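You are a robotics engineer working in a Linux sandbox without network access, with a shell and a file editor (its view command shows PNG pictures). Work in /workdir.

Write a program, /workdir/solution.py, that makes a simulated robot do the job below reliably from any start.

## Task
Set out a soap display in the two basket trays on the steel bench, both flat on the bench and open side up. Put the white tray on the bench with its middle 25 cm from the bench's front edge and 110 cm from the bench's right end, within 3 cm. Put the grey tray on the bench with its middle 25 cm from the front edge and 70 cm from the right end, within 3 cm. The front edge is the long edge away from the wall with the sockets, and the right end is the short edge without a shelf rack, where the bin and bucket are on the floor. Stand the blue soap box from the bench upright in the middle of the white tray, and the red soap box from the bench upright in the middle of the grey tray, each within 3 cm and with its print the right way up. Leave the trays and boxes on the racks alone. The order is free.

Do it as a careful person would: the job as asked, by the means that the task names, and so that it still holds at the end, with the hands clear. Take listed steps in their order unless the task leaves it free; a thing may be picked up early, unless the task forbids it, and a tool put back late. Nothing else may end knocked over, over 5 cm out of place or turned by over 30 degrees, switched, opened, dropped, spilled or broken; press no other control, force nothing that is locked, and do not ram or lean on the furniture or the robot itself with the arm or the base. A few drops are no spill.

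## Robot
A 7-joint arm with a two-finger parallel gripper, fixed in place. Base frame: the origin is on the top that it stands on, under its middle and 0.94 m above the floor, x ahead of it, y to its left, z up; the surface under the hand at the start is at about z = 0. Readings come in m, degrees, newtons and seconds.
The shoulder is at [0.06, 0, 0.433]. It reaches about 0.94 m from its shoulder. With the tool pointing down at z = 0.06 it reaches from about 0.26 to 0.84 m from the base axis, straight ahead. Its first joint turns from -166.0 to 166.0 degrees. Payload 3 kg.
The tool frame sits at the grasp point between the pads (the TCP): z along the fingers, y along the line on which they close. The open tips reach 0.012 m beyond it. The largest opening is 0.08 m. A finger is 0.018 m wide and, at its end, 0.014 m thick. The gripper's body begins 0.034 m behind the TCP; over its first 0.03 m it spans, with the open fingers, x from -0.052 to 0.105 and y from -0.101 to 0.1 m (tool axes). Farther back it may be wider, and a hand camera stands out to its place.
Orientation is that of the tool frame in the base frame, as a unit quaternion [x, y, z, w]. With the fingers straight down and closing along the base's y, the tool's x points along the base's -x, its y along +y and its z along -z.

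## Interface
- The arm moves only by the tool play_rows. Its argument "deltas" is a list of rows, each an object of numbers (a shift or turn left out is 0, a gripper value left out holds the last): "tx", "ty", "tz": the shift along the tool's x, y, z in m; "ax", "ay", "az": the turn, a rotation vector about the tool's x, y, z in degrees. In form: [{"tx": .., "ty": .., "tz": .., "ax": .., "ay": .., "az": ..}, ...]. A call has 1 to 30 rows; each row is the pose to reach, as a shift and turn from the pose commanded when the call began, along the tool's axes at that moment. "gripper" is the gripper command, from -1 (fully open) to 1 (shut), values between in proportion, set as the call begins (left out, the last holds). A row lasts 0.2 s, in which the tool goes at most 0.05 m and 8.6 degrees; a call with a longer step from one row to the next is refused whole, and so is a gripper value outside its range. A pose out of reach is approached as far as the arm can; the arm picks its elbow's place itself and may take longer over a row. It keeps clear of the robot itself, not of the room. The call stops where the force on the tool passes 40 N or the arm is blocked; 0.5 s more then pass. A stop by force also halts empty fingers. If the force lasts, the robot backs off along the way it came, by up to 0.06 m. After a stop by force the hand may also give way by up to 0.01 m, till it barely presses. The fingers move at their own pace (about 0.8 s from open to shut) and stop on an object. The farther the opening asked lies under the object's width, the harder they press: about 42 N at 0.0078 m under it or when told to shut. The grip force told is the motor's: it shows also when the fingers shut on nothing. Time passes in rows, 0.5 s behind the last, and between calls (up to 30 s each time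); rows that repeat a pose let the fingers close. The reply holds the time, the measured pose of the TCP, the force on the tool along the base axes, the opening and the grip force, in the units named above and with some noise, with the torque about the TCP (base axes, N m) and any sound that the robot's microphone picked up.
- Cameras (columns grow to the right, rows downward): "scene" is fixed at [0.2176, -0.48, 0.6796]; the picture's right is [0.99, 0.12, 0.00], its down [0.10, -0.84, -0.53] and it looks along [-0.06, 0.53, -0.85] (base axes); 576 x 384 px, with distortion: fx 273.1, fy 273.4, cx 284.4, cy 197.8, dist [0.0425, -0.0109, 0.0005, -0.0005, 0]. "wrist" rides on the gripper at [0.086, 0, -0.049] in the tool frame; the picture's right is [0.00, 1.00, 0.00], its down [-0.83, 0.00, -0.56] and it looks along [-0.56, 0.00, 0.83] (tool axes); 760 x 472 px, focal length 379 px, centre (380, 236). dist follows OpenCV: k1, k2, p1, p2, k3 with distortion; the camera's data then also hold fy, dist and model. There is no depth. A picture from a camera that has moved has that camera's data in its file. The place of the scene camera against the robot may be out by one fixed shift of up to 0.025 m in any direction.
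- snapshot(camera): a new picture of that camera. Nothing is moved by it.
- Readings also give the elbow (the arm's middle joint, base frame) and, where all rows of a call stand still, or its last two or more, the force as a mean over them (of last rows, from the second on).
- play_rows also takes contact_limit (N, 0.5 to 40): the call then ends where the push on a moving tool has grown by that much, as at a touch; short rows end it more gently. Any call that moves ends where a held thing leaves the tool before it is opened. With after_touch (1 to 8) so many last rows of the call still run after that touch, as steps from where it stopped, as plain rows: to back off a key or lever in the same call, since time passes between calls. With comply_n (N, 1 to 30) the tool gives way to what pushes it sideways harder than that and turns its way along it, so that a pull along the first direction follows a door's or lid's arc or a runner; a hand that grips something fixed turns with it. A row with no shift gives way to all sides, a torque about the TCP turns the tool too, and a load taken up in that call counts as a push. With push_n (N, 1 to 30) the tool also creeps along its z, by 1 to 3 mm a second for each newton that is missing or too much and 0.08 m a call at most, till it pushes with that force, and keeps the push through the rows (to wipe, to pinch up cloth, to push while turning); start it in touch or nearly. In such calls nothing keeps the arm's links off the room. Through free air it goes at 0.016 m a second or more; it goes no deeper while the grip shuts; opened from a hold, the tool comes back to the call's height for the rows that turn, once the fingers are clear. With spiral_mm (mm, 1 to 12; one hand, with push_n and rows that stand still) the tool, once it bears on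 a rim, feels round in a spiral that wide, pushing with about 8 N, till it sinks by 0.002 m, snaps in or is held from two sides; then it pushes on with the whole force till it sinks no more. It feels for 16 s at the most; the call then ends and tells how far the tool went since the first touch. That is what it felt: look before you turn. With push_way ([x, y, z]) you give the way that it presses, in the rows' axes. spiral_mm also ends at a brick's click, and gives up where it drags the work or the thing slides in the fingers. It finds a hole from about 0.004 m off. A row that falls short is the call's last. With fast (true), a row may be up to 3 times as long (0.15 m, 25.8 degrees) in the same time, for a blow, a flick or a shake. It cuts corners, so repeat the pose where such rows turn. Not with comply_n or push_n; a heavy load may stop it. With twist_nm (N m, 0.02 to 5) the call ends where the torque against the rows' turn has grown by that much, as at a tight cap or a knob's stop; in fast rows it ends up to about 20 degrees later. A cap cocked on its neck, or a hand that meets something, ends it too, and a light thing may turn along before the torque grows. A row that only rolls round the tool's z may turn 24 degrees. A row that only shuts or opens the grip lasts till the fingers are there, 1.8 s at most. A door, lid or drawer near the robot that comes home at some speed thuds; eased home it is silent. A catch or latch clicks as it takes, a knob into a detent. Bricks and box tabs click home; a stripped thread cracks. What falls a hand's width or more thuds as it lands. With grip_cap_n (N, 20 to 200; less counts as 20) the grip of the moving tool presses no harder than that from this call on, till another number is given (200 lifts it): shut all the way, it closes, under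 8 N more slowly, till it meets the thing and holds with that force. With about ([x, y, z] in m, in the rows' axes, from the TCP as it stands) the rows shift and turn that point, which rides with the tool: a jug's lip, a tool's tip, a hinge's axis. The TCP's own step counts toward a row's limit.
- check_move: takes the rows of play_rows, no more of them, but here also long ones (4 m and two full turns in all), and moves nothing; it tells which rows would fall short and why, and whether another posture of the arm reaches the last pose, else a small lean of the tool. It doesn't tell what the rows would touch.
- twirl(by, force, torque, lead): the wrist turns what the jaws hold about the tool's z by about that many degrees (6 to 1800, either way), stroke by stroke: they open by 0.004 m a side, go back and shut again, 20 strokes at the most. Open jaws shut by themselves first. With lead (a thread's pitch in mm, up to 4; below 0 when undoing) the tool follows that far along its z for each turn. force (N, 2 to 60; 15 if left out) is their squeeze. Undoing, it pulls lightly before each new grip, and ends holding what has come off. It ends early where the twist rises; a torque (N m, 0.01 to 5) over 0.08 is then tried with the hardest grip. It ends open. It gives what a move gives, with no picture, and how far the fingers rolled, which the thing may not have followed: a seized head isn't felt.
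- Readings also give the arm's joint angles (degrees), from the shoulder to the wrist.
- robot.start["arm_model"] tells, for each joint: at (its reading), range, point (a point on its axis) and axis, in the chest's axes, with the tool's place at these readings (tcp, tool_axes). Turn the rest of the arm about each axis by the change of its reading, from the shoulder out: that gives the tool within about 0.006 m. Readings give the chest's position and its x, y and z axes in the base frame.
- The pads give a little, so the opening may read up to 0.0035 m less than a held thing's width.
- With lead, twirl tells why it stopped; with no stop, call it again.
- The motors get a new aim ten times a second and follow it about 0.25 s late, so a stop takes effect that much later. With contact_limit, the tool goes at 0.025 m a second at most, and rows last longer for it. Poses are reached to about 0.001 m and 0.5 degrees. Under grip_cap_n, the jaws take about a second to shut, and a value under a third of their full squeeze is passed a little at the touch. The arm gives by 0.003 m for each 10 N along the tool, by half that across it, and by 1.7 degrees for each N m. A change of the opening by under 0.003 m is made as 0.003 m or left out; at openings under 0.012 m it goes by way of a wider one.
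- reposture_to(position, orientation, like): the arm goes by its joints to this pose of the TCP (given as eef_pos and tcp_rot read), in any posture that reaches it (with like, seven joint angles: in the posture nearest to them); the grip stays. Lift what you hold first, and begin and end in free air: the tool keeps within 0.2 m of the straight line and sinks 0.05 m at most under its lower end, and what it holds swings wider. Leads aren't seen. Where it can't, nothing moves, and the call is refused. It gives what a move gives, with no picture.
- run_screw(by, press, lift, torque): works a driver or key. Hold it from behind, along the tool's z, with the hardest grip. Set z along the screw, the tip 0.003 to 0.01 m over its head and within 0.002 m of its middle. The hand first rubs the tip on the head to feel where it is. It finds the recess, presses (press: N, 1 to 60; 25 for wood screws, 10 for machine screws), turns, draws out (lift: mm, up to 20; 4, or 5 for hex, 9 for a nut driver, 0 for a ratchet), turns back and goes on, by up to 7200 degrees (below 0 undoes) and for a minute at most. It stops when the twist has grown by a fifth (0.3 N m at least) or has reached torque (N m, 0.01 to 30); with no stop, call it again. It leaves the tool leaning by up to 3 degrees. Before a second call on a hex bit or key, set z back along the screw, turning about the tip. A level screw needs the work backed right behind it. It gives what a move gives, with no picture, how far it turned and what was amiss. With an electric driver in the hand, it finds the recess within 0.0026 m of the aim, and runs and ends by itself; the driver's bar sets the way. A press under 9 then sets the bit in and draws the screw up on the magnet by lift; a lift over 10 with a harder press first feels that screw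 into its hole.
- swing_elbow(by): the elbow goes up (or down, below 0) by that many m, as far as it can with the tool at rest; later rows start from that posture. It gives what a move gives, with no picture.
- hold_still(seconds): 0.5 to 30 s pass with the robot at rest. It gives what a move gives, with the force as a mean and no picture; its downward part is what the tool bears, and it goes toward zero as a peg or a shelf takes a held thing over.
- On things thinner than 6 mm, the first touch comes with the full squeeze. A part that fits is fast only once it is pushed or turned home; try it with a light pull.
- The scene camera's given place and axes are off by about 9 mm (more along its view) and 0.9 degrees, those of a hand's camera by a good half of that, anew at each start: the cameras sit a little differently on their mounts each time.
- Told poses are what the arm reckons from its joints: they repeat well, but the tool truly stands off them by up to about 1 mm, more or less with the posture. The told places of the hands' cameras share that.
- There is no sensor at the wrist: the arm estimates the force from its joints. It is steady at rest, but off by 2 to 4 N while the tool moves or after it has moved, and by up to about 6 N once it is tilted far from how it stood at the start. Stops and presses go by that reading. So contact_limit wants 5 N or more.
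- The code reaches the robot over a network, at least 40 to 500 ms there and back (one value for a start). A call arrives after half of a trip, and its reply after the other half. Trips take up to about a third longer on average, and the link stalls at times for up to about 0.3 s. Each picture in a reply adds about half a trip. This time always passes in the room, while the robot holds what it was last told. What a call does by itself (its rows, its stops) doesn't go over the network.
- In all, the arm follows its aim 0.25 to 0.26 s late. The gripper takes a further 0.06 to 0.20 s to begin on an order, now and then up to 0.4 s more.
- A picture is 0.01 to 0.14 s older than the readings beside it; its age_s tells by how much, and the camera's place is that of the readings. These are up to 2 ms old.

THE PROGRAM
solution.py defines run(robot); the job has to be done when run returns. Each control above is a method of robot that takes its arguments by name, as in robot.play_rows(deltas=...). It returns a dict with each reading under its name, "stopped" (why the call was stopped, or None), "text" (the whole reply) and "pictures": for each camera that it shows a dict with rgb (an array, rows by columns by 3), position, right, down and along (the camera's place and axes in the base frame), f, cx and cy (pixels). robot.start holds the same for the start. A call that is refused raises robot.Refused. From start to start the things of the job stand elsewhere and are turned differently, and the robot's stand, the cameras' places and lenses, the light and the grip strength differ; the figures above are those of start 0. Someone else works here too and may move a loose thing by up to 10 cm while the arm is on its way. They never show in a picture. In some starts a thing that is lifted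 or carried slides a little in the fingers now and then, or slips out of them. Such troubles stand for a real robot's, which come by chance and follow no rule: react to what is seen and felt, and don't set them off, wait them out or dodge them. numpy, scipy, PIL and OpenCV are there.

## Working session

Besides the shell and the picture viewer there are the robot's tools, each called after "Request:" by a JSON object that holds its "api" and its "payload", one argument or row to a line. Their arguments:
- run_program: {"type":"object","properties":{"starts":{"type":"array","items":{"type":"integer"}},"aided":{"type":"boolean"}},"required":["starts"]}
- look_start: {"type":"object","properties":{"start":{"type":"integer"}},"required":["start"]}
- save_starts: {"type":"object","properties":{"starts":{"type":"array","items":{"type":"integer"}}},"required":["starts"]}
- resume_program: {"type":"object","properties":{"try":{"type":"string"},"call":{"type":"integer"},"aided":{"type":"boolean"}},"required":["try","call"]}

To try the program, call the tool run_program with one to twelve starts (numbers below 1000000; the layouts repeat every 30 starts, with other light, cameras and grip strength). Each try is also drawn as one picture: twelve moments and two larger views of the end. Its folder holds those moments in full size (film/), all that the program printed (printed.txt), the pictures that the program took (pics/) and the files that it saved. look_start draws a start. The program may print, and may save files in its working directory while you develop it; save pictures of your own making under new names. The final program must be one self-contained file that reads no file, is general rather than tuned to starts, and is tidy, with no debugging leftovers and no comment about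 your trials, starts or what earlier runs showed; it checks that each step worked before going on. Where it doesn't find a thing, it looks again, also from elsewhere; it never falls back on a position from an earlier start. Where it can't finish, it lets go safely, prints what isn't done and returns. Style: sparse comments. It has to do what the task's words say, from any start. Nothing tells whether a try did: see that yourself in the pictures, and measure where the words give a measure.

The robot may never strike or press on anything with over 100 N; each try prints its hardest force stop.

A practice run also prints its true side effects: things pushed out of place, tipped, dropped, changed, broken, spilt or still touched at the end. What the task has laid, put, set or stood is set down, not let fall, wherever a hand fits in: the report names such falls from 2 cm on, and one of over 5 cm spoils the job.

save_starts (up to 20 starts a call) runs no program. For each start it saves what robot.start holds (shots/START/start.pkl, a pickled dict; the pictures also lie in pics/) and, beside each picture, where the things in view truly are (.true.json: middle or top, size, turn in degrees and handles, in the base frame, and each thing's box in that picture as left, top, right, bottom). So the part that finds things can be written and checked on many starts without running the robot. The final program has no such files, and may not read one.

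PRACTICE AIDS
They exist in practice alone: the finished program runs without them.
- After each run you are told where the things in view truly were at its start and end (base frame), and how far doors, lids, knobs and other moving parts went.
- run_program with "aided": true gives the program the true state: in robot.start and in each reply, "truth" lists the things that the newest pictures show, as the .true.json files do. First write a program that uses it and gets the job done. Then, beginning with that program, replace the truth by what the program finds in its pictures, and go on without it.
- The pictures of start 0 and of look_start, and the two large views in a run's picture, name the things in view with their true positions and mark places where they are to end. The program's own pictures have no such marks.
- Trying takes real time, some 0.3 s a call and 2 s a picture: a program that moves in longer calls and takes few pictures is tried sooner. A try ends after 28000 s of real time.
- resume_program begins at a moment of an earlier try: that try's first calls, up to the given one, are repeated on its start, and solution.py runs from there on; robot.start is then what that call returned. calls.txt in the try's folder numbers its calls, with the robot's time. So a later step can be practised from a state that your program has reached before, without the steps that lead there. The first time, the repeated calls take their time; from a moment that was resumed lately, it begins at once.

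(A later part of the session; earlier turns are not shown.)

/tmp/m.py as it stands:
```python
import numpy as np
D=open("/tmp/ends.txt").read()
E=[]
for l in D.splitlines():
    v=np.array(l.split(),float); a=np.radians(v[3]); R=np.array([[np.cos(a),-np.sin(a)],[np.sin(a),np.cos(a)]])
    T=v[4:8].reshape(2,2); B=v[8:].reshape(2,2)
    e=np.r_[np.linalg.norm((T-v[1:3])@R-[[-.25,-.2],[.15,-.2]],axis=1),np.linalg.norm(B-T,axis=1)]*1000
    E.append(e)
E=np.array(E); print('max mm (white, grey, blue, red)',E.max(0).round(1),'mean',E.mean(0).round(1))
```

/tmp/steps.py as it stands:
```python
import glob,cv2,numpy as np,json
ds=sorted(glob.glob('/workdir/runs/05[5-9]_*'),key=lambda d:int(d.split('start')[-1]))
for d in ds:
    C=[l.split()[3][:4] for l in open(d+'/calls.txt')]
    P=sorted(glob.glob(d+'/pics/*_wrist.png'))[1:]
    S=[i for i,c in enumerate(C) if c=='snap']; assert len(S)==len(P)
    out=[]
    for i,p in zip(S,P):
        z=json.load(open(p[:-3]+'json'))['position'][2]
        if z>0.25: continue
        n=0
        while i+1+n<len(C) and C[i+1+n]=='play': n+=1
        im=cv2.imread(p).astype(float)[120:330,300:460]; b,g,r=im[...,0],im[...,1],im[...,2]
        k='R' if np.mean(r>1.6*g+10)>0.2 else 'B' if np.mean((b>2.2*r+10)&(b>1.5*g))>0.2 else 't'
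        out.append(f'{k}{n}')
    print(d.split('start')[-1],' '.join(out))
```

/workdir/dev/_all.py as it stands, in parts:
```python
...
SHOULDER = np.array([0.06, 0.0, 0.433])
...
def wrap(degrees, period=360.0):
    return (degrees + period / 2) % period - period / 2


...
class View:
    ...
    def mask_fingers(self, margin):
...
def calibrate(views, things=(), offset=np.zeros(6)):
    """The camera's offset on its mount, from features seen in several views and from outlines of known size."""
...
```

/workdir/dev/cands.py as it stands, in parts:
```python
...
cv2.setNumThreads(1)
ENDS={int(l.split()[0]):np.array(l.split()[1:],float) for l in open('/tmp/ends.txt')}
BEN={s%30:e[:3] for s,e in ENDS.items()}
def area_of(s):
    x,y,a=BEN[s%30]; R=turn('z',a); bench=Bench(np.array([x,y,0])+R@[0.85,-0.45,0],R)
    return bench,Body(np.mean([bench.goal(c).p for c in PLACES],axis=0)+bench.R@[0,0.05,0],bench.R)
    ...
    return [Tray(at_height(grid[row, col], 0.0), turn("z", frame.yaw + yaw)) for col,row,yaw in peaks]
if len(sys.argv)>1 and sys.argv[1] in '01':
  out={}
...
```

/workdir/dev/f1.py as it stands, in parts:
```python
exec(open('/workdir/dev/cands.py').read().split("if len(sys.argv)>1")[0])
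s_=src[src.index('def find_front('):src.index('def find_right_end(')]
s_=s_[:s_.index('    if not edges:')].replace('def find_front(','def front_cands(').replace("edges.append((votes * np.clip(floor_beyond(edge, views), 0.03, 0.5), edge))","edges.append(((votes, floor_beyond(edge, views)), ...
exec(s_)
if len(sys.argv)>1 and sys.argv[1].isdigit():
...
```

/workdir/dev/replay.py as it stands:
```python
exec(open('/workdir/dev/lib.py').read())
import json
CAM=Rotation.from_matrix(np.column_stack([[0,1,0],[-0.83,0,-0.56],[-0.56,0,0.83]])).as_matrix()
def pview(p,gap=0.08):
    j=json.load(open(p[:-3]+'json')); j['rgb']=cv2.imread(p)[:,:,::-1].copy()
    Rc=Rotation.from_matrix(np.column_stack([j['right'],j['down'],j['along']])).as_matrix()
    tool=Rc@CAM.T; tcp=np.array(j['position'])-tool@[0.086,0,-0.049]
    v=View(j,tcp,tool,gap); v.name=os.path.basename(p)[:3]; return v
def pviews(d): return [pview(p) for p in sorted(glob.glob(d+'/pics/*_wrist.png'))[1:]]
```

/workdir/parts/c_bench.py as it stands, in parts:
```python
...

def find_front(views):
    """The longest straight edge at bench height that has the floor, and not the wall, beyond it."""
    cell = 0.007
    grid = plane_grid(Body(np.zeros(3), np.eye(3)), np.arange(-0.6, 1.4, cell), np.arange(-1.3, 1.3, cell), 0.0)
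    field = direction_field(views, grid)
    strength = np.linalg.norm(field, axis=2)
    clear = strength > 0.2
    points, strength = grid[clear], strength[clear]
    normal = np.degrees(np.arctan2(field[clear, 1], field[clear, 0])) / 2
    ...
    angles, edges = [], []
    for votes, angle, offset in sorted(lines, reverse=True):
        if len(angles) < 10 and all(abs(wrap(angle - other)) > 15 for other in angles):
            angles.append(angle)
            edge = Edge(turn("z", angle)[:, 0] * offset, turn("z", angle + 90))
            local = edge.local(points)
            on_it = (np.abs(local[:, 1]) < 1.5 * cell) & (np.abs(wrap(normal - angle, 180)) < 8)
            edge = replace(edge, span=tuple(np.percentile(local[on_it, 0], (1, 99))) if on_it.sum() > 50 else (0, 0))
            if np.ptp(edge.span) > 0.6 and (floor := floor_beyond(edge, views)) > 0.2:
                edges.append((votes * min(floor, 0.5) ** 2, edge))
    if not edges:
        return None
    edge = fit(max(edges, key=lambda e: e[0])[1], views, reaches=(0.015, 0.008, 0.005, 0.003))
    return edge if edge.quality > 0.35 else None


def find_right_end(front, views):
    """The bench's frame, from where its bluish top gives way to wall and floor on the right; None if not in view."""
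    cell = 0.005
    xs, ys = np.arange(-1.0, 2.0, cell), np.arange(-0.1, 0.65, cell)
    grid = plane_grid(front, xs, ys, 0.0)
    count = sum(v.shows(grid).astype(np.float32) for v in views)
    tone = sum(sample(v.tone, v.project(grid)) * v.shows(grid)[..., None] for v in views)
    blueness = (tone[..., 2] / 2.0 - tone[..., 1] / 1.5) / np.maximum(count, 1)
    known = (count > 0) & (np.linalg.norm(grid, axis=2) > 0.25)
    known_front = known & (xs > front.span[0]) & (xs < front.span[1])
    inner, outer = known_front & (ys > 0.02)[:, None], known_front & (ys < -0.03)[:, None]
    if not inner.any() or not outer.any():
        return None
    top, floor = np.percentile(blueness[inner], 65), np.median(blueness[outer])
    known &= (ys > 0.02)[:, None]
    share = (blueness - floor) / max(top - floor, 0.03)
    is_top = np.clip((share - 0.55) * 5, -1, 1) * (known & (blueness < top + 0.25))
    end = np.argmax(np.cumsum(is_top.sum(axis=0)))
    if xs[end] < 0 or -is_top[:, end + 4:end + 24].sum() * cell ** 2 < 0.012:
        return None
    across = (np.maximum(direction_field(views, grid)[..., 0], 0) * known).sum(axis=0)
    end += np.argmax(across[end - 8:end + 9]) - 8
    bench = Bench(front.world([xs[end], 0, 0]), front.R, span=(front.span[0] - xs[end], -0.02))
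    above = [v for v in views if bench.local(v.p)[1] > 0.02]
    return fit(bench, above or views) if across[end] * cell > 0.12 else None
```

Request:
{"api": "run_program", "payload": {
  "starts": [33066,36001,36006,36012,36017,36010,36018,36024,36007]
}}

```text
start 33066: the program ran to its end; ended at 279 s after 147 calls; force stops 0; side effects: none; picture: runs/066_start33066/film.png
truly, at the start (base frame, m): basket tray middle [0.725, 0.491, 0.038], turned -125.0 degrees; stocking bench top top [0.634, 0.248, 0.0], turned -135.0 degrees; basket tray middle [0.386, 0.212, 0.038], turned -145.0 degrees; soap box middle [0.457, 0.61, 0.038], turned -135.0 degrees; tray top [0.725, 0.491, 0.003], turned -125.0 degrees; soap box middle [0.257, 0.469, 0.038], turned -135.0 degrees; grey tray top [0.386, 0.212, 0.003], turned -145.0 degrees
truly, at the end (base frame, m): basket tray middle [0.672, 0.564, 0.038], turned -136.0 degrees; stocking bench top top [0.634, 0.248, 0.0], turned -135.0 degrees; basket tray middle [0.385, 0.279, 0.038], turned -136.0 degrees; soap box middle [0.669, 0.562, 0.041], turned -136.0 degrees; soap box middle [0.387, 0.279, 0.041], turned -137.0 degrees
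truly, parts that move: print key slides from 0 (shut) to 3 (open) mm: -0 at the start, -0 to -0 on the way, -0 at the end; printer switch turns from 8 (shut) to -8 (open) degrees: 8 at the start, 8 to 8 on the way, 8 at the end; price checker switch turns from 8 (shut) to -8 (open) degrees: 8 at the start, 8 to 8 on the way, 8 at the end; kitchen scale tare button slides from 0 (shut) to 2 (open) mm: -0 at the start, -0 to -0 on the way, -0 at the end
Done: both trays are in place, each with its box upright in the middle.

start 36001: the program ran to its end; ended at 278 s after 136 calls; force stops 0; side effects: none; picture: runs/066_start36001/film.png
truly, at the start (base frame, m): basket tray middle [0.78, 0.468, 0.038], turned -125.0 degrees; stocking bench top top [0.669, 0.212, 0.0], turned -135.0 degrees; basket tray middle [0.479, 0.103, 0.038], turned -145.0 degrees; soap box middle [0.517, 0.648, 0.038], turned -135.0 degrees; tray top [0.78, 0.468, 0.003], turned -125.0 degrees; soap box middle [0.355, 0.393, 0.038], turned -135.0 degrees; grey tray top [0.479, 0.103, 0.003], turned -145.0 degrees; print key middle [0.702, -0.108, 0.081], slid to -0.0 (shut 0.0, open 0.003); printer switch middle [0.656, -0.154, 0.08], turned to 8.0 degrees (shut 8.0, open -8.0); price checker switch middle [0.829, 0.059, 0.06], turned to 8.0 degrees (shut 8.0, open -8.0); label printer middle [0.702, -0.15, 0.038], turned -135.0 degrees
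truly, at the end (base frame, m): basket tray middle [0.705, 0.528, 0.038], turned -136.0 degrees; stocking bench top top [0.669, 0.212, 0.0], turned -135.0 degrees; basket tray middle [0.42, 0.247, 0.038], turned -136.0 degrees; soap box middle [0.704, 0.527, 0.041], turned -137.0 degrees; soap box middle [0.42, 0.248, 0.041], turned -136.0 degrees
truly, parts that move: print key slides from 0 (shut) to 3 (open) mm: -0 at the start, -0 to -0 on the way, -0 at the end; printer switch turns from 8 (shut) to -8 (open) degrees: 8 at the start, 8 to 8 on the way, 8 at the end; price checker switch turns from 8 (shut) to -8 (open) degrees: 8 at the start, 8 to 8 on the way, 8 at the end; printer lid turns from 0 (shut) to 100 (open) degrees: -0 at the start, -0 to -0 on the way, -0 at the end
Done: both trays are in place, each with its box upright in the middle.

start 36006: the program ran to its end; ended at 285 s after 136 calls; force stops 0; side effects: none; picture: runs/066_start36006/film.png
truly, at the start (base frame, m): basket tray middle [0.725, 0.491, 0.038], turned -125.0 degrees; stocking bench top top [0.634, 0.248, 0.0], turned -135.0 degrees; basket tray middle [0.386, 0.212, 0.038], turned -145.0 degrees; soap box middle [0.457, 0.61, 0.038], turned -135.0 degrees; tray top [0.725, 0.491, 0.003], turned -125.0 degrees; soap box middle [0.257, 0.469, 0.038], turned -135.0 degrees; grey tray top [0.386, 0.212, 0.003], turned -145.0 degrees
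truly, at the end (base frame, m): basket tray middle [0.67, 0.562, 0.038], turned -137.0 degrees; stocking bench top top [0.634, 0.248, 0.0], turned -135.0 degrees; basket tray middle [0.383, 0.28, 0.038], turned -137.0 degrees; soap box middle [0.669, 0.562, 0.041], turned -137.0 degrees; soap box middle [0.385, 0.279, 0.041], turned -136.0 degrees
truly, parts that move: print key slides from 0 (shut) to 3 (open) mm: -0 at the start, -0 to -0 on the way, -0 at the end; printer switch turns from 8 (shut) to -8 (open) degrees: 8 at the start, 8 to 8 on the way, 8 at the end; price checker switch turns from 8 (shut) to -8 (open) degrees: 8 at the start, 8 to 8 on the way, 8 at the end
Done: both trays are in place, each with its box upright in the middle.

start 36012: the program ran to its end; ended at 291 s after 136 calls; force stops 0; side effects: none; picture: runs/066_start36012/film.png
truly, at the start (base frame, m): basket tray middle [0.78, 0.475, 0.038], turned -125.0 degrees; stocking bench top top [0.669, 0.212, 0.0], turned -135.0 degrees; basket tray middle [0.444, 0.122, 0.038], turned -145.0 degrees; soap box middle [0.494, 0.579, 0.038], turned -135.0 degrees; soap box middle [0.326, 0.405, 0.038], turned -135.0 degrees; grey tray top [0.444, 0.122, 0.003], turned -145.0 degrees
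truly, at the end (base frame, m): basket tray middle [0.705, 0.527, 0.038], turned -137.0 degrees; stocking bench top top [0.669, 0.212, 0.0], turned -135.0 degrees; basket tray middle [0.422, 0.25, 0.038], turned -136.0 degrees; soap box middle [0.703, 0.525, 0.041], turned -137.0 degrees; soap box middle [0.423, 0.249, 0.041], turned -136.0 degrees
truly, parts that move: print key slides from 0 (shut) to 3 (open) mm: -0 at the start, -0 to -0 on the way, -0 at the end; printer switch turns from 8 (shut) to -8 (open) degrees: 8 at the start, 8 to 8 on the way, 8 at the end; price checker switch turns from 8 (shut) to -8 (open) degrees: 8 at the start, 8 to 8 on the way, 8 at the end; printer lid turns from 0 (shut) to 100 (open) degrees: -0 at the start, -0 to -0 on the way, -0 at the end
Done: both trays are in place, each with its box upright in the middle.

start 36017: the program ran to its end; ended at 243 s after 121 calls; force stops 0; side effects: none; picture: runs/066_start36017/film.png
truly, at the start (base frame, m): basket tray middle [0.781, 0.444, 0.038], turned -125.0 degrees; stocking bench top top [0.634, 0.248, 0.0], turned -135.0 degrees; basket tray middle [0.452, 0.129, 0.038], turned -145.0 degrees; soap box middle [0.558, 0.572, 0.038], turned -135.0 degrees; tray top [0.781, 0.444, 0.003], turned -125.0 degrees; soap box middle [0.274, 0.493, 0.038], turned -135.0 degrees; grey tray top [0.452, 0.129, 0.003], turned -145.0 degrees; price checker switch middle [0.794, 0.094, 0.06], turned to 8.0 degrees (shut 8.0, open -8.0); print key middle [0.667, -0.073, 0.081], slid to -0.0 (shut 0.0, open 0.003); printer switch middle [0.621, -0.119, 0.08], turned to 8.0 degrees (shut 8.0, open -8.0)
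truly, at the end (base frame, m): basket tray middle [0.67, 0.564, 0.038], turned -136.0 degrees; stocking bench top top [0.634, 0.248, 0.0], turned -135.0 degrees; basket tray middle [0.385, 0.281, 0.038], turned -136.0 degrees; soap box middle [0.67, 0.565, 0.041], turned -136.0 degrees; soap box middle [0.386, 0.282, 0.041], turned -136.0 degrees
truly, parts that move: price checker switch turns from 8 (shut) to -8 (open) degrees: 8 at the start, 8 to 8 on the way, 8 at the end; print key slides from 0 (shut) to 3 (open) mm: -0 at the start, -0 to -0 on the way, -0 at the end; printer switch turns from 8 (shut) to -8 (open) degrees: 8 at the start, 8 to 8 on the way, 8 at the end; printer lid turns from 0 (shut) to 100 (open) degrees: -0 at the start, -0 to -0 on the way, -0 at the end
Done: both trays are in place, each with its box upright in the middle.

start 36010: the program ran to its end; ended at 255 s after 121 calls; force stops 0; side effects: none; picture: runs/066_start36010/film.png
truly, at the start (base frame, m): basket tray middle [0.371, -0.114, 0.038], turned -35.0 degrees; stocking bench top top [0.707, -0.25, 0.0], turned -45.0 degrees; basket tray middle [0.762, -0.461, 0.038], turned -55.0 degrees; soap box middle [0.273, -0.394, 0.038], turned -45.0 degrees; tray top [0.371, -0.114, 0.003], turned -35.0 degrees; soap box middle [0.49, -0.599, 0.038], turned -45.0 degrees; grey tray top [0.762, -0.461, 0.003], turned -55.0 degrees
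truly, at the end (base frame, m): basket tray middle [0.386, -0.211, 0.038], turned -43.0 degrees; stocking bench top top [0.707, -0.25, 0.0], turned -45.0 degrees; basket tray middle [0.672, -0.5, 0.038], turned -45.0 degrees; soap box middle [0.385, -0.213, 0.041], turned -44.0 degrees; tray top [0.386, -0.211, 0.003], turned -43.0 degrees; soap box middle [0.673, -0.5, 0.041], turned -45.0 degrees; grey tray top [0.672, -0.5, 0.003], turned -45.0 degrees
truly, parts that move: kitchen scale tare button slides from 0 (shut) to 2 (open) mm: -0 at the start, -0 to -0 on the way, -0 at the end
Done: both trays are in place, each with its box upright in the middle.

start 36018: the program ran to its end; ended at 249 s after 121 calls; force stops 0; side effects: none; picture: runs/066_start36018/film.png
truly, at the start (base frame, m): basket tray middle [0.39, -0.092, 0.038], turned -35.0 degrees; stocking bench top top [0.707, -0.25, 0.0], turned -45.0 degrees; basket tray middle [0.769, -0.437, 0.038], turned -55.0 degrees; soap box middle [0.333, -0.357, 0.038], turned -45.0 degrees; tray top [0.39, -0.092, 0.003], turned -35.0 degrees; soap box middle [0.434, -0.566, 0.038], turned -45.0 degrees; grey tray top [0.769, -0.437, 0.003], turned -55.0 degrees; top drawer unit drawer middle [0.286, -0.11, -0.187], slid to 0.0 (shut 0.0, open 0.465); price checker switch middle [0.86, -0.09, 0.06], turned to 8.0 degrees (shut 8.0, open -8.0)
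truly, at the end (base frame, m): basket tray middle [0.385, -0.212, 0.038], turned -44.0 degrees; stocking bench top top [0.707, -0.25, 0.0], turned -45.0 degrees; basket tray middle [0.672, -0.497, 0.038], turned -44.0 degrees; soap box middle [0.386, -0.215, 0.041], turned -43.0 degrees; soap box middle [0.674, -0.495, 0.041], turned -44.0 degrees; grey tray top [0.672, -0.497, 0.003], turned -44.0 degrees
truly, parts that move: top drawer unit drawer slides from 0 (shut) to 465 (open) mm: 0 at the start, 0 to 0 on the way, 0 at the end; price checker switch turns from 8 (shut) to -8 (open) degrees: 8 at the start, 8 to 8 on the way, 8 at the end; second drawer unit drawer slides from 0 (shut) to 465 (open) mm: 0 at the start, 0 to 0 on the way, 0 at the end; print key slides from 0 (shut) to 3 (open) mm: -0 at the start, -0 to -0 on the way, -0 at the end; printer switch turns from 8 (shut) to -8 (open) degrees: 8 at the start, 8 to 8 on the way, 8 at the end
Done: both trays are in place, each with its box upright in the middle.

start 36024: the program ran to its end; ended at 292 s after 152 calls; force stops 0; side effects: none; picture: runs/066_start36024/film.png
truly, at the start (base frame, m): basket tray middle [0.404, -0.748, 0.038], turned 145.0 degrees; stocking bench top top [0.212, -0.669, 0.0], turned 135.0 degrees; basket tray middle [0.086, -0.469, 0.038], turned 125.0 degrees; soap box middle [0.557, -0.574, 0.038], turned 135.0 degrees; tray top [0.404, -0.748, 0.003], turned 145.0 degrees; soap box middle [0.351, -0.308, 0.038], turned 135.0 degrees; grey tray top [0.086, -0.469, 0.003], turned 125.0 degrees
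truly, at the end (base frame, m): basket tray middle [0.529, -0.706, 0.038], turned 134.0 degrees; stocking bench top top [0.212, -0.669, 0.0], turned 135.0 degrees; basket tray middle [0.244, -0.421, 0.038], turned 134.0 degrees; soap box middle [0.529, -0.703, 0.041], turned 134.0 degrees; soap box middle [0.244, -0.419, 0.041], turned 134.0 degrees
truly, parts that move: print key slides from 0 (shut) to 3 (open) mm: -0 at the start, -0 to -0 on the way, -0 at the end; printer switch turns from 8 (shut) to -8 (open) degrees: 8 at the start, 8 to 8 on the way, 8 at the end; price checker switch turns from 8 (shut) to -8 (open) degrees: 8 at the start, 8 to 8 on the way, 8 at the end; printer lid turns from 0 (shut) to 100 (open) degrees: -0 at the start, -0 to -0 on the way, -0 at the end
Done: both trays are in place, each with its box upright in the middle.

start 36007: the program ran to its end; ended at 272 s after 132 calls; force stops 0; side effects: none; picture: runs/066_start36007/film.png
truly, at the start (base frame, m): basket tray middle [0.871, -0.292, 0.038], turned -170.0 degrees; stocking bench top top [0.623, -0.323, 0.0], turned 180.0 degrees; basket tray middle [0.409, -0.208, 0.038], turned 170.0 degrees; soap box middle [0.778, 0.102, 0.038], turned 180.0 degrees; tray top [0.871, -0.292, 0.003], turned -170.0 degrees; soap box middle [0.533, 0.069, 0.038], turned 180.0 degrees; grey tray top [0.409, -0.208, 0.003], turned 170.0 degrees
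truly, at the end (base frame, m): basket tray middle [0.871, -0.127, 0.038], turned 178.0 degrees; stocking bench top top [0.623, -0.323, 0.0], turned 180.0 degrees; basket tray middle [0.474, -0.125, 0.038], turned 179.0 degrees; soap box middle [0.869, -0.129, 0.041], turned 178.0 degrees; soap box middle [0.475, -0.128, 0.041], turned 179.0 degrees
truly, parts that move: print key slides from 0 (shut) to 3 (open) mm: -0 at the start, -0 to -0 on the way, -0 at the end; printer switch turns from 8 (shut) to -8 (open) degrees: 8 at the start, 8 to 8 on the way, 8 at the end; price checker switch turns from 8 (shut) to -8 (open) degrees: 8 at the start, 8 to 8 on the way, 8 at the end
Done: both trays are in place, each with its box upright in the middle.
```

```bash
cd /workdir; cat > /tmp/ends6.txt <<'E'
33066 .634 .248 -135 .672 .564 .385 .279 .669 .562 .387 .279
36001 .669 .212 -135 .705 .528 .42 .247 .704 .527 .42 .248
36006 .634 .248 -135 .67 .562 .383 .28 .669 .562 .385 .279
36012 .669 .212 -135 .705 .527 .422 .25 .703 .525 .423 .249
36017 .634 .248 -135 .67 .564 .385 .281 .67 .565 .386 .282
36010 .707 -.25 -45 .386 -.211 .672 -.5 .385 -.213 .673 -.5
36018 .707 -.25 -45 .385 -.212 .672 -.497 .386 -.215 .674 -.495
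36024 .212 -.669 135 .529 -.706 .244 -.421 .529 -.703 .244 -.419
36007 .623 -.323 180 .871 -.127 .474 -.125 .869 -.129 .475 -.128
E
sed -i 's#/tmp/ends.txt#/tmp/ends6.txt#' /tmp/m.py; python3 /tmp/m.py; sed -i 's#05\[5-9\]_#06[6-9]_#' /tmp/steps.py; python3 /tmp/steps.py
cat > dev/g3.py <<'E'
import sys; pat=sys.argv.pop(1)
exec(open('/workdir/dev/cands.py').read().split("if len(sys.argv)>1")[0])
s_=src[src.index('def find_front('):src.index('def find_right_end(')]
s_=s_[:s_.index('    if not edges:')].replace('def find_front(','def front_cands(').replace("> 0.2:\n","> -9:\n").replace("> 0.6 and","> 0.3 and").replace("edges.append((votes * min(floor, 0.5) ** 2, edge))","edges.append(((votes, floor), edge))")+'    return edges\n'
exec(s_)
for d in sorted(glob.glob(f'/workdir/runs/{pat}')):
    s=int(d.split('start')[-1]); A=pviews(d); B=area_of(s)[0]
    far=abs(np.hypot(*(A[7].hand[0][:2]-SHOULDER[:2]))-0.5)<0.003 and abs(A[7].hand[0][2]-.56)<.003
    V=A[:10 if far else 5]; off=calibrate(V); [v.mask_fingers(10) for v in V]
    C=sorted(front_cands(V),key=lambda c:-c[0][0]*min(max(c[0][1],0),.5)**2)[:3]
    print(s,round(B.yaw),len(V),' | '.join(f'v{v:.0f} f{fb:.2f} yaw{wrap(e.yaw-B.yaw):.0f} s{np.ptp(e.span):.2f}' for (v,fb),e in C))
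E
python3 dev/g3.py '066_*'
python3 - <<'E'
import cv2,glob,numpy as np
P=sorted(glob.glob('runs/066_start33066/pics/*_wrist.png'))[6:12]
I=[cv2.resize(cv2.imread(p),None,fx=.65,fy=.65) for p in P]
cv2.imwrite('view/m1.png',np.vstack([np.hstack(I[:3]),np.hstack(I[3:6])]))
E
```

```text
max mm (white, grey, blue, red) [4.6 4.9 3.6 3.2] mean [3.5 2.8 2.3 1.9]
33066 R1 R8 t7 B8 t7 t7
36001 R8 t7 B8 t7 t7
36006 R8 t7 B8 t7 t7
36007 R8 t7 t1 B8 t7 t7
36010 B8 t7 R8 t7 t7
36012 R8 t7 B8 t7 t7
36017 R8 t7 B8 t7 t7
36018 B8 t7 R8 t7 t7
36024 R8 t1 t7 B8 t7 t7
33066 -135 10 v230 f0.67 yaw0 s1.25 | v95 f0.36 yaw90 s0.45 | v274 f0.04 yaw-180 s1.28
36001 -135 10 v224 f0.69 yaw-1 s1.19 | v104 f0.30 yaw90 s0.50 | v92 f0.05 yaw-84 s0.86
36006 -135 10 v248 f0.60 yaw0 s1.24 | v93 f0.38 yaw90 s0.44 | v288 f0.03 yaw-180 s1.32
36007 180 5 v168 f0.44 yaw-0 s1.25 | v117 f0.09 yaw-93 s1.64 | v60 f0.09 yaw-76 s2.07
36010 -45 5 v178 f0.46 yaw0 s1.03 | v125 f0.11 yaw164 s1.87 | v65 f0.09 yaw-164 s1.16
36012 -135 10 v261 f0.67 yaw0 s1.20 | v104 f0.31 yaw90 s0.52 | v67 f0.06 yaw-17 s1.24
36017 -135 5 v108 f0.55 yaw0 s0.95 | v90 f0.22 yaw90 s0.48 | v283 f0.07 yaw-180 s1.33
36018 -45 5 v196 f0.50 yaw0 s1.04 | v138 f0.11 yaw164 s1.99 | v83 f0.09 yaw-164 s1.21
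36024 135 5 v228 f0.43 yaw0 s1.23 | v110 f0.31 yaw-94 s1.91 | v65 f0.32 yaw-46 s0.35
```

View /workdir/view/m1.png

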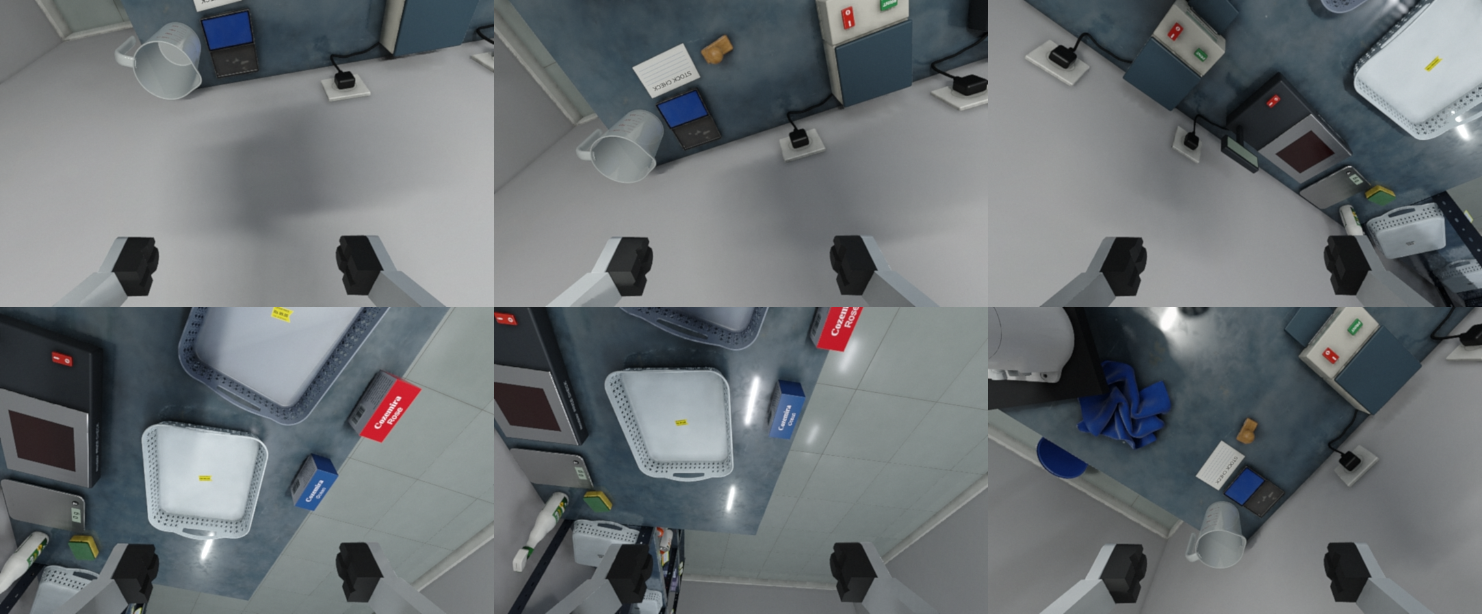

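Request:
{"api": "run_program", "payload": {
  "starts": [42000,42031,42062,42093,42124,42155,42186,42217,42248,42279]
}}

```text
start 42000: the program ran to its end; ended at 312 s after 137 calls; force stops 0; side effects: none; picture: runs/067_start42000/film.png
truly, at the start (base frame, m): basket tray middle [0.37, 0.176, 0.038], turned 10.0 degrees; stocking bench top top [0.677, 0.223, 0.0], turned 0.0 degrees; basket tray middle [0.897, 0.073, 0.038], turned -10.0 degrees; soap box middle [0.516, -0.06, 0.038], turned 0.0 degrees; tray top [0.37, 0.176, 0.003], turned 10.0 degrees; soap box middle [0.707, -0.154, 0.038], turned 0.0 degrees; grey tray top [0.897, 0.073, 0.003], turned -10.0 degrees
truly, at the end (base frame, m): basket tray middle [0.421, 0.023, 0.038], turned 1.0 degrees; stocking bench top top [0.677, 0.223, 0.0], turned 0.0 degrees; basket tray middle [0.824, 0.023, 0.038], turned 0.0 degrees; soap box middle [0.422, 0.021, 0.041], turned 1.0 degrees; soap box middle [0.822, 0.025, 0.041], turned 0.0 degrees
truly, parts that move: kitchen scale tare button slides from 0 (shut) to 2 (open) mm: -0 at the start, -0 to -0 on the way, -0 at the end; price checker switch turns from 8 (shut) to -8 (open) degrees: 8 at the start, 8 to 8 on the way, 8 at the end
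Done: both trays are in place, each with its box upright in the middle.

start 42031: the program ran to its end; ended at 312 s after 147 calls; force stops 0; side effects: none; picture: runs/067_start42031/film.png
truly, at the start (base frame, m): basket tray middle [0.78, 0.468, 0.038], turned -125.0 degrees; basket tray middle [0.479, 0.103, 0.038], turned -145.0 degrees; soap box middle [0.517, 0.648, 0.038], turned -135.0 degrees; tray top [0.78, 0.468, 0.003], turned -125.0 degrees; soap box middle [0.355, 0.393, 0.038], turned -135.0 degrees; grey tray top [0.479, 0.103, 0.003], turned -145.0 degrees; print key middle [0.702, -0.108, 0.081], slid to -0.0 (shut 0.0, open 0.003); printer switch middle [0.656, -0.154, 0.08], turned to 8.0 degrees (shut 8.0, open -8.0); label printer middle [0.702, -0.15, 0.038], turned -135.0 degrees; price checker switch middle [0.829, 0.059, 0.06], turned to 8.0 degrees (shut 8.0, open -8.0); printer lid middle [0.752, -0.2, 0.082], turned to -0.0 degrees (shut 0.0, open 100.0); rubber stamp middle [0.47, -0.307, 0.039], turned -125.0 degrees; price checker plug middle [0.923, -0.16, 0.11], turned -135.0 degrees; label printer plug middle [0.697, -0.386, 0.11], turned -135.0 degrees; label printer cord middle [0.714, -0.343, 0.019]; price checker cord middle [0.938, -0.1, 0.017]
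truly, at the end (base frame, m): basket tray middle [0.704, 0.526, 0.038], turned -137.0 degrees; stocking bench top top [0.669, 0.212, 0.0], turned -135.0 degrees; basket tray middle [0.421, 0.245, 0.038], turned -136.0 degrees; soap box middle [0.704, 0.524, 0.041], turned -137.0 degrees; soap box middle [0.423, 0.243, 0.041], turned -136.0 degrees
truly, parts that move: print key slides from 0 (shut) to 3 (open) mm: -0 at the start, -0 to -0 on the way, -0 at the end; printer switch turns from 8 (shut) to -8 (open) degrees: 8 at the start, 8 to 8 on the way, 8 at the end; price checker switch turns from 8 (shut) to -8 (open) degrees: 8 at the start, 8 to 8 on the way, 8 at the end; printer lid turns from 0 (shut) to 100 (open) degrees: -0 at the start, -0 to -0 on the way, -0 at the end
Done: both trays are in place, each with its box upright in the middle.

start 42062: the program ran to its end; ended at 227 s after 104 calls; force stops 0; side effects: none; picture: runs/067_start42062/film.png
truly, at the start (base frame, m): basket tray middle [0.366, 0.257, 0.038], turned 10.0 degrees; stocking bench top top [0.627, 0.273, 0.0], turned 0.0 degrees; basket tray middle [0.821, 0.18, 0.038], turned -10.0 degrees; soap box middle [0.477, -0.019, 0.038], turned 0.0 degrees; tray top [0.366, 0.257, 0.003], turned 10.0 degrees; soap box middle [0.658, -0.136, 0.038], turned 0.0 degrees; grey tray top [0.821, 0.18, 0.003], turned -10.0 degrees
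truly, at the end (base frame, m): basket tray middle [0.369, 0.072, 0.038], turned 0.0 degrees; stocking bench top top [0.627, 0.273, 0.0], turned 0.0 degrees; basket tray middle [0.774, 0.073, 0.038], turned -1.0 degrees; soap box middle [0.369, 0.071, 0.041], turned 0.0 degrees; soap box middle [0.773, 0.072, 0.041], turned -1.0 degrees; grey tray top [0.774, 0.073, 0.003], turned -1.0 degrees
truly, parts that move: kitchen scale tare button slides from 0 (shut) to 2 (open) mm: -0 at the start, -0 to -0 on the way, -0 at the end
Done: both trays are in place, each with its box upright in the middle.

start 42093: the program ran to its end; ended at 246 s after 121 calls; force stops 0; side effects: none; picture: runs/067_start42093/film.png
truly, at the start (base frame, m): basket tray middle [0.353, 0.231, 0.038], turned 10.0 degrees; stocking bench top top [0.627, 0.273, 0.0], turned 0.0 degrees; basket tray middle [0.85, 0.22, 0.038], turned -10.0 degrees; soap box middle [0.428, -0.105, 0.038], turned 0.0 degrees; tray top [0.353, 0.231, 0.003], turned 10.0 degrees; soap box middle [0.681, -0.117, 0.038], turned 0.0 degrees; grey tray top [0.85, 0.22, 0.003], turned -10.0 degrees
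truly, at the end (base frame, m): basket tray middle [0.367, 0.073, 0.038], turned 0.0 degrees; stocking bench top top [0.627, 0.273, 0.0], turned 0.0 degrees; basket tray middle [0.774, 0.073, 0.038], turned -1.0 degrees; soap box middle [0.369, 0.07, 0.041], turned 0.0 degrees; tray top [0.367, 0.073, 0.003], turned 0.0 degrees; soap box middle [0.772, 0.072, 0.041], turned -1.0 degrees; grey tray top [0.774, 0.073, 0.003], turned -1.0 degrees
truly, parts that move: top drawer unit drawer slides from 0 (shut) to 465 (open) mm: 0 at the start, 0 to 0 on the way, 0 at the end; price checker switch turns from 8 (shut) to -8 (open) degrees: 8 at the start, 8 to 8 on the way, 8 at the end; second drawer unit drawer slides from 0 (shut) to 465 (open) mm: 0 at the start, 0 to 0 on the way, 0 at the end; print key slides from 0 (shut) to 3 (open) mm: -0 at the start, -0 to -0 on the way, -0 at the end; printer switch turns from 8 (shut) to -8 (open) degrees: 8 at the start, 8 to 8 on the way, 8 at the end; printer lid turns from 0 (shut) to 100 (open) degrees: -0 at the start, -0 to -0 on the way, -0 at the end
Done: both trays are in place, each with its box upright in the middle.

start 42124: the program ran to its end; ended at 285 s after 137 calls; force stops 0; side effects: none; picture: runs/067_start42124/film.png
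truly, at the start (base frame, m): basket tray middle [0.35, 0.22, 0.038], turned 10.0 degrees; stocking bench top top [0.627, 0.273, 0.0], turned 0.0 degrees; basket tray middle [0.859, 0.14, 0.038], turned -10.0 degrees; soap box middle [0.408, -0.053, 0.038], turned 0.0 degrees; tray top [0.35, 0.22, 0.003], turned 10.0 degrees; soap box middle [0.764, -0.124, 0.038], turned 0.0 degrees; grey tray top [0.859, 0.14, 0.003], turned -10.0 degrees; price checker switch middle [0.622, 0.495, 0.06], turned to 8.0 degrees (shut 8.0, open -8.0); price checker middle [0.485, 0.545, 0.095], turned 0.0 degrees
truly, at the end (base frame, m): basket tray middle [0.369, 0.073, 0.038], turned 1.0 degrees; stocking bench top top [0.627, 0.273, 0.0], turned 0.0 degrees; basket tray middle [0.774, 0.072, 0.038], turned -1.0 degrees; soap box middle [0.371, 0.07, 0.041], turned 0.0 degrees; tray top [0.369, 0.073, 0.003], turned 1.0 degrees; soap box middle [0.773, 0.074, 0.041], turned 0.0 degrees; grey tray top [0.774, 0.072, 0.003], turned -1.0 degrees
truly, parts that move: price checker switch turns from 8 (shut) to -8 (open) degrees: 8 at the start, 8 to 8 on the way, 8 at the end; top drawer unit drawer slides from 0 (shut) to 465 (open) mm: 0 at the start, 0 to 0 on the way, 0 at the end; second drawer unit drawer slides from 0 (shut) to 465 (open) mm: 0 at the start, 0 to 0 on the way, 0 at the end; printer switch turns from 8 (shut) to -8 (open) degrees: 8 at the start, 8 to 8 on the way, 8 at the end
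Done: both trays are in place, each with its box upright in the middle.

start 42155: the program ran to its end; ended at 294 s after 138 calls; force stops 0; side effects: none; picture: runs/067_start42155/film.png
truly, at the start (base frame, m): basket tray middle [0.373, 0.166, 0.038], turned 10.0 degrees; stocking bench top top [0.627, 0.273, 0.0], turned 0.0 degrees; basket tray middle [0.86, 0.144, 0.038], turned -10.0 degrees; soap box middle [0.42, -0.12, 0.038], turned 0.0 degrees; tray top [0.373, 0.166, 0.003], turned 10.0 degrees; soap box middle [0.669, -0.117, 0.038], turned 0.0 degrees; grey tray top [0.86, 0.144, 0.003], turned -10.0 degrees
truly, at the end (base frame, m): basket tray middle [0.374, 0.073, 0.038], turned 0.0 degrees; stocking bench top top [0.627, 0.273, 0.0], turned 0.0 degrees; basket tray middle [0.779, 0.073, 0.038], turned -1.0 degrees; soap box middle [0.377, 0.073, 0.041], turned 1.0 degrees; soap box middle [0.778, 0.077, 0.041], turned -1.0 degrees
truly, parts that move: kitchen scale tare button slides from 0 (shut) to 2 (open) mm: -0 at the start, -0 to -0 on the way, -0 at the end
Done: both trays are in place, each with its box upright in the middle.

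start 42186: the program ran to its end; ended at 280 s after 136 calls; force stops 0; side effects: none; picture: runs/067_start42186/film.png
truly, at the start (base frame, m): basket tray middle [0.725, 0.491, 0.038], turned -125.0 degrees; stocking bench top top [0.634, 0.247, 0.0], turned -135.0 degrees; basket tray middle [0.386, 0.212, 0.038], turned -145.0 degrees; soap box middle [0.457, 0.61, 0.038], turned -135.0 degrees; tray top [0.725, 0.491, 0.003], turned -125.0 degrees; soap box middle [0.257, 0.469, 0.038], turned -135.0 degrees; grey tray top [0.386, 0.212, 0.003], turned -145.0 degrees
truly, at the end (base frame, m): basket tray middle [0.672, 0.561, 0.038], turned -137.0 degrees; stocking bench top top [0.634, 0.247, 0.0], turned -135.0 degrees; basket tray middle [0.384, 0.279, 0.038], turned -136.0 degrees; soap box middle [0.672, 0.558, 0.041], turned -137.0 degrees; soap box middle [0.387, 0.278, 0.041], turned -136.0 degrees
truly, parts that move: print key slides from 0 (shut) to 3 (open) mm: -0 at the start, -0 to -0 on the way, -0 at the end; printer switch turns from 8 (shut) to -8 (open) degrees: 8 at the start, 8 to 8 on the way, 8 at the end; price checker switch turns from 8 (shut) to -8 (open) degrees: 8 at the start, 8 to 8 on the way, 8 at the end; kitchen scale tare button slides from 0 (shut) to 2 (open) mm: -0 at the start, -0 to -0 on the way, -0 at the end
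Done: both trays are in place, each with its box upright in the middle.

start 42217: the program ran to its end; ended at 262 s after 122 calls; force stops 0; side effects: none; picture: runs/067_start42217/film.png
truly, at the start (base frame, m): basket tray middle [0.871, -0.292, 0.038], turned -170.0 degrees; stocking bench top top [0.623, -0.323, 0.0], turned 180.0 degrees; basket tray middle [0.409, -0.208, 0.038], turned 170.0 degrees; soap box middle [0.778, 0.102, 0.038], turned 180.0 degrees; tray top [0.871, -0.292, 0.003], turned -170.0 degrees; soap box middle [0.533, 0.069, 0.038], turned 180.0 degrees; grey tray top [0.409, -0.208, 0.003], turned 170.0 degrees
truly, at the end (base frame, m): basket tray middle [0.871, -0.127, 0.038], turned 178.0 degrees; stocking bench top top [0.623, -0.323, 0.0], turned 180.0 degrees; basket tray middle [0.473, -0.123, 0.038], turned 178.0 degrees; soap box middle [0.868, -0.129, 0.041], turned 178.0 degrees; tray top [0.871, -0.127, 0.003], turned 178.0 degrees; soap box middle [0.475, -0.127, 0.041], turned 178.0 degrees
truly, parts that move: print key slides from 0 (shut) to 3 (open) mm: -0 at the start, -0 to -0 on the way, -0 at the end; printer switch turns from 8 (shut) to -8 (open) degrees: 8 at the start, 8 to 8 on the way, 8 at the end; price checker switch turns from 8 (shut) to -8 (open) degrees: 8 at the start, 8 to 8 on the way, 8 at the end
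Done: both trays are in place, each with its box upright in the middle.

start 42248: the program ran to its end; ended at 267 s after 137 calls; force stops 0; side effects: none; picture: runs/067_start42248/film.png
truly, at the start (base frame, m): basket tray middle [0.401, 0.196, 0.038], turned 10.0 degrees; stocking bench top top [0.677, 0.323, 0.0], turned 0.0 degrees; basket tray middle [0.899, 0.175, 0.038], turned -10.0 degrees; soap box middle [0.447, -0.042, 0.038], turned 0.0 degrees; tray top [0.401, 0.196, 0.003], turned 10.0 degrees; soap box middle [0.812, -0.063, 0.038], turned 0.0 degrees; grey tray top [0.899, 0.175, 0.003], turned -10.0 degrees
truly, at the end (base frame, m): basket tray middle [0.421, 0.123, 0.038], turned 1.0 degrees; stocking bench top top [0.677, 0.323, 0.0], turned 0.0 degrees; basket tray middle [0.824, 0.123, 0.038], turned 0.0 degrees; soap box middle [0.421, 0.122, 0.041], turned 1.0 degrees; tray top [0.421, 0.123, 0.003], turned 1.0 degrees; soap box middle [0.825, 0.123, 0.041], turned 0.0 degrees; grey tray top [0.824, 0.123, 0.003], turned 0.0 degrees
truly, parts that move: top drawer unit drawer slides from 0 (shut) to 465 (open) mm: 0 at the start, 0 to 0 on the way, 0 at the end; second drawer unit drawer slides from 0 (shut) to 465 (open) mm: 0 at the start, 0 to 0 on the way, 0 at the end
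Done: both trays are in place, each with its box upright in the middle.

start 42279: the program ran to its end; ended at 290 s after 136 calls; force stops 0; side effects: none; picture: runs/067_start42279/film.png
truly, at the start (base frame, m): basket tray middle [0.382, 0.193, 0.038], turned 10.0 degrees; stocking bench top top [0.677, 0.223, 0.0], turned 0.0 degrees; basket tray middle [0.906, 0.061, 0.038], turned -10.0 degrees; soap box middle [0.489, -0.072, 0.038], turned 0.0 degrees; tray top [0.382, 0.193, 0.003], turned 10.0 degrees; soap box middle [0.749, -0.174, 0.038], turned 0.0 degrees; grey tray top [0.906, 0.061, 0.003], turned -10.0 degrees
truly, at the end (base frame, m): basket tray middle [0.419, 0.026, 0.038], turned 1.0 degrees; stocking bench top top [0.677, 0.223, 0.0], turned 0.0 degrees; basket tray middle [0.821, 0.026, 0.038], turned 0.0 degrees; soap box middle [0.418, 0.027, 0.041], turned 2.0 degrees; tray top [0.419, 0.026, 0.003], turned 1.0 degrees; soap box middle [0.819, 0.026, 0.041], turned 1.0 degrees; grey tray top [0.821, 0.026, 0.003], turned 0.0 degrees
truly, parts that move: top drawer unit drawer slides from 0 (shut) to 465 (open) mm: 0 at the start, 0 to 0 on the way, 0 at the end; second drawer unit drawer slides from 0 (shut) to 465 (open) mm: 0 at the start, 0 to 0 on the way, 0 at the end; kitchen scale tare button slides from 0 (shut) to 2 (open) mm: -0 at the start, -0 to -0 on the way, -0 at the end
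Done: both trays are in place, each with its box upright in the middle.
```

```bash
cd /workdir; cp solution.py /tmp/final_v6.py; cat >> /tmp/ends6.txt <<'E'
42000 .677 .223 0 .421 .023 .824 .023 .422 .021 .822 .025
42031 .669 .212 -135 .704 .526 .421 .245 .704 .524 .423 .243
42062 .627 .273 0 .369 .072 .774 .073 .369 .071 .773 .072
42093 .627 .273 0 .367 .073 .774 .073 .369 .07 .772 .072
42124 .627 .273 0 .369 .073 .774 .072 .371 .07 .773 .074
42155 .627 .273 0 .374 .073 .779 .073 .377 .073 .778 .077
42186 .634 .247 -135 .672 .561 .384 .279 .672 .558 .387 .278
42217 .623 -.323 180 .871 -.127 .473 -.123 .868 -.129 .475 -.127
42248 .677 .323 0 .421 .123 .824 .123 .421 .122 .825 .123
42279 .677 .223 0 .419 .026 .821 .026 .418 .027 .819 .026
E
python3 /tmp/m.py; python3 /tmp/steps.py | tail -10
```

```text
max mm (white, grey, blue, red) [10.   6.7  3.6  4.5] mean [5.  2.9 2.4 2.3]
42000 B8 t7 R6 R8 t7 t7
42031 R1 R8 t7 B8 t7 t7
42062 B8 R8 t7 t7
42093 B8 t7 R8 t7 t7
42124 B8 t7 R6 R8 t7 t7
42155 B6 B8 t7 R8 t8 t7
42186 R8 t7 B8 t7 t7
42217 R8 t7 B8 t7 t7
42248 B6 B8 t7 R8 t7 t7
42279 B6 B8 t7 R8 t7 t7
```

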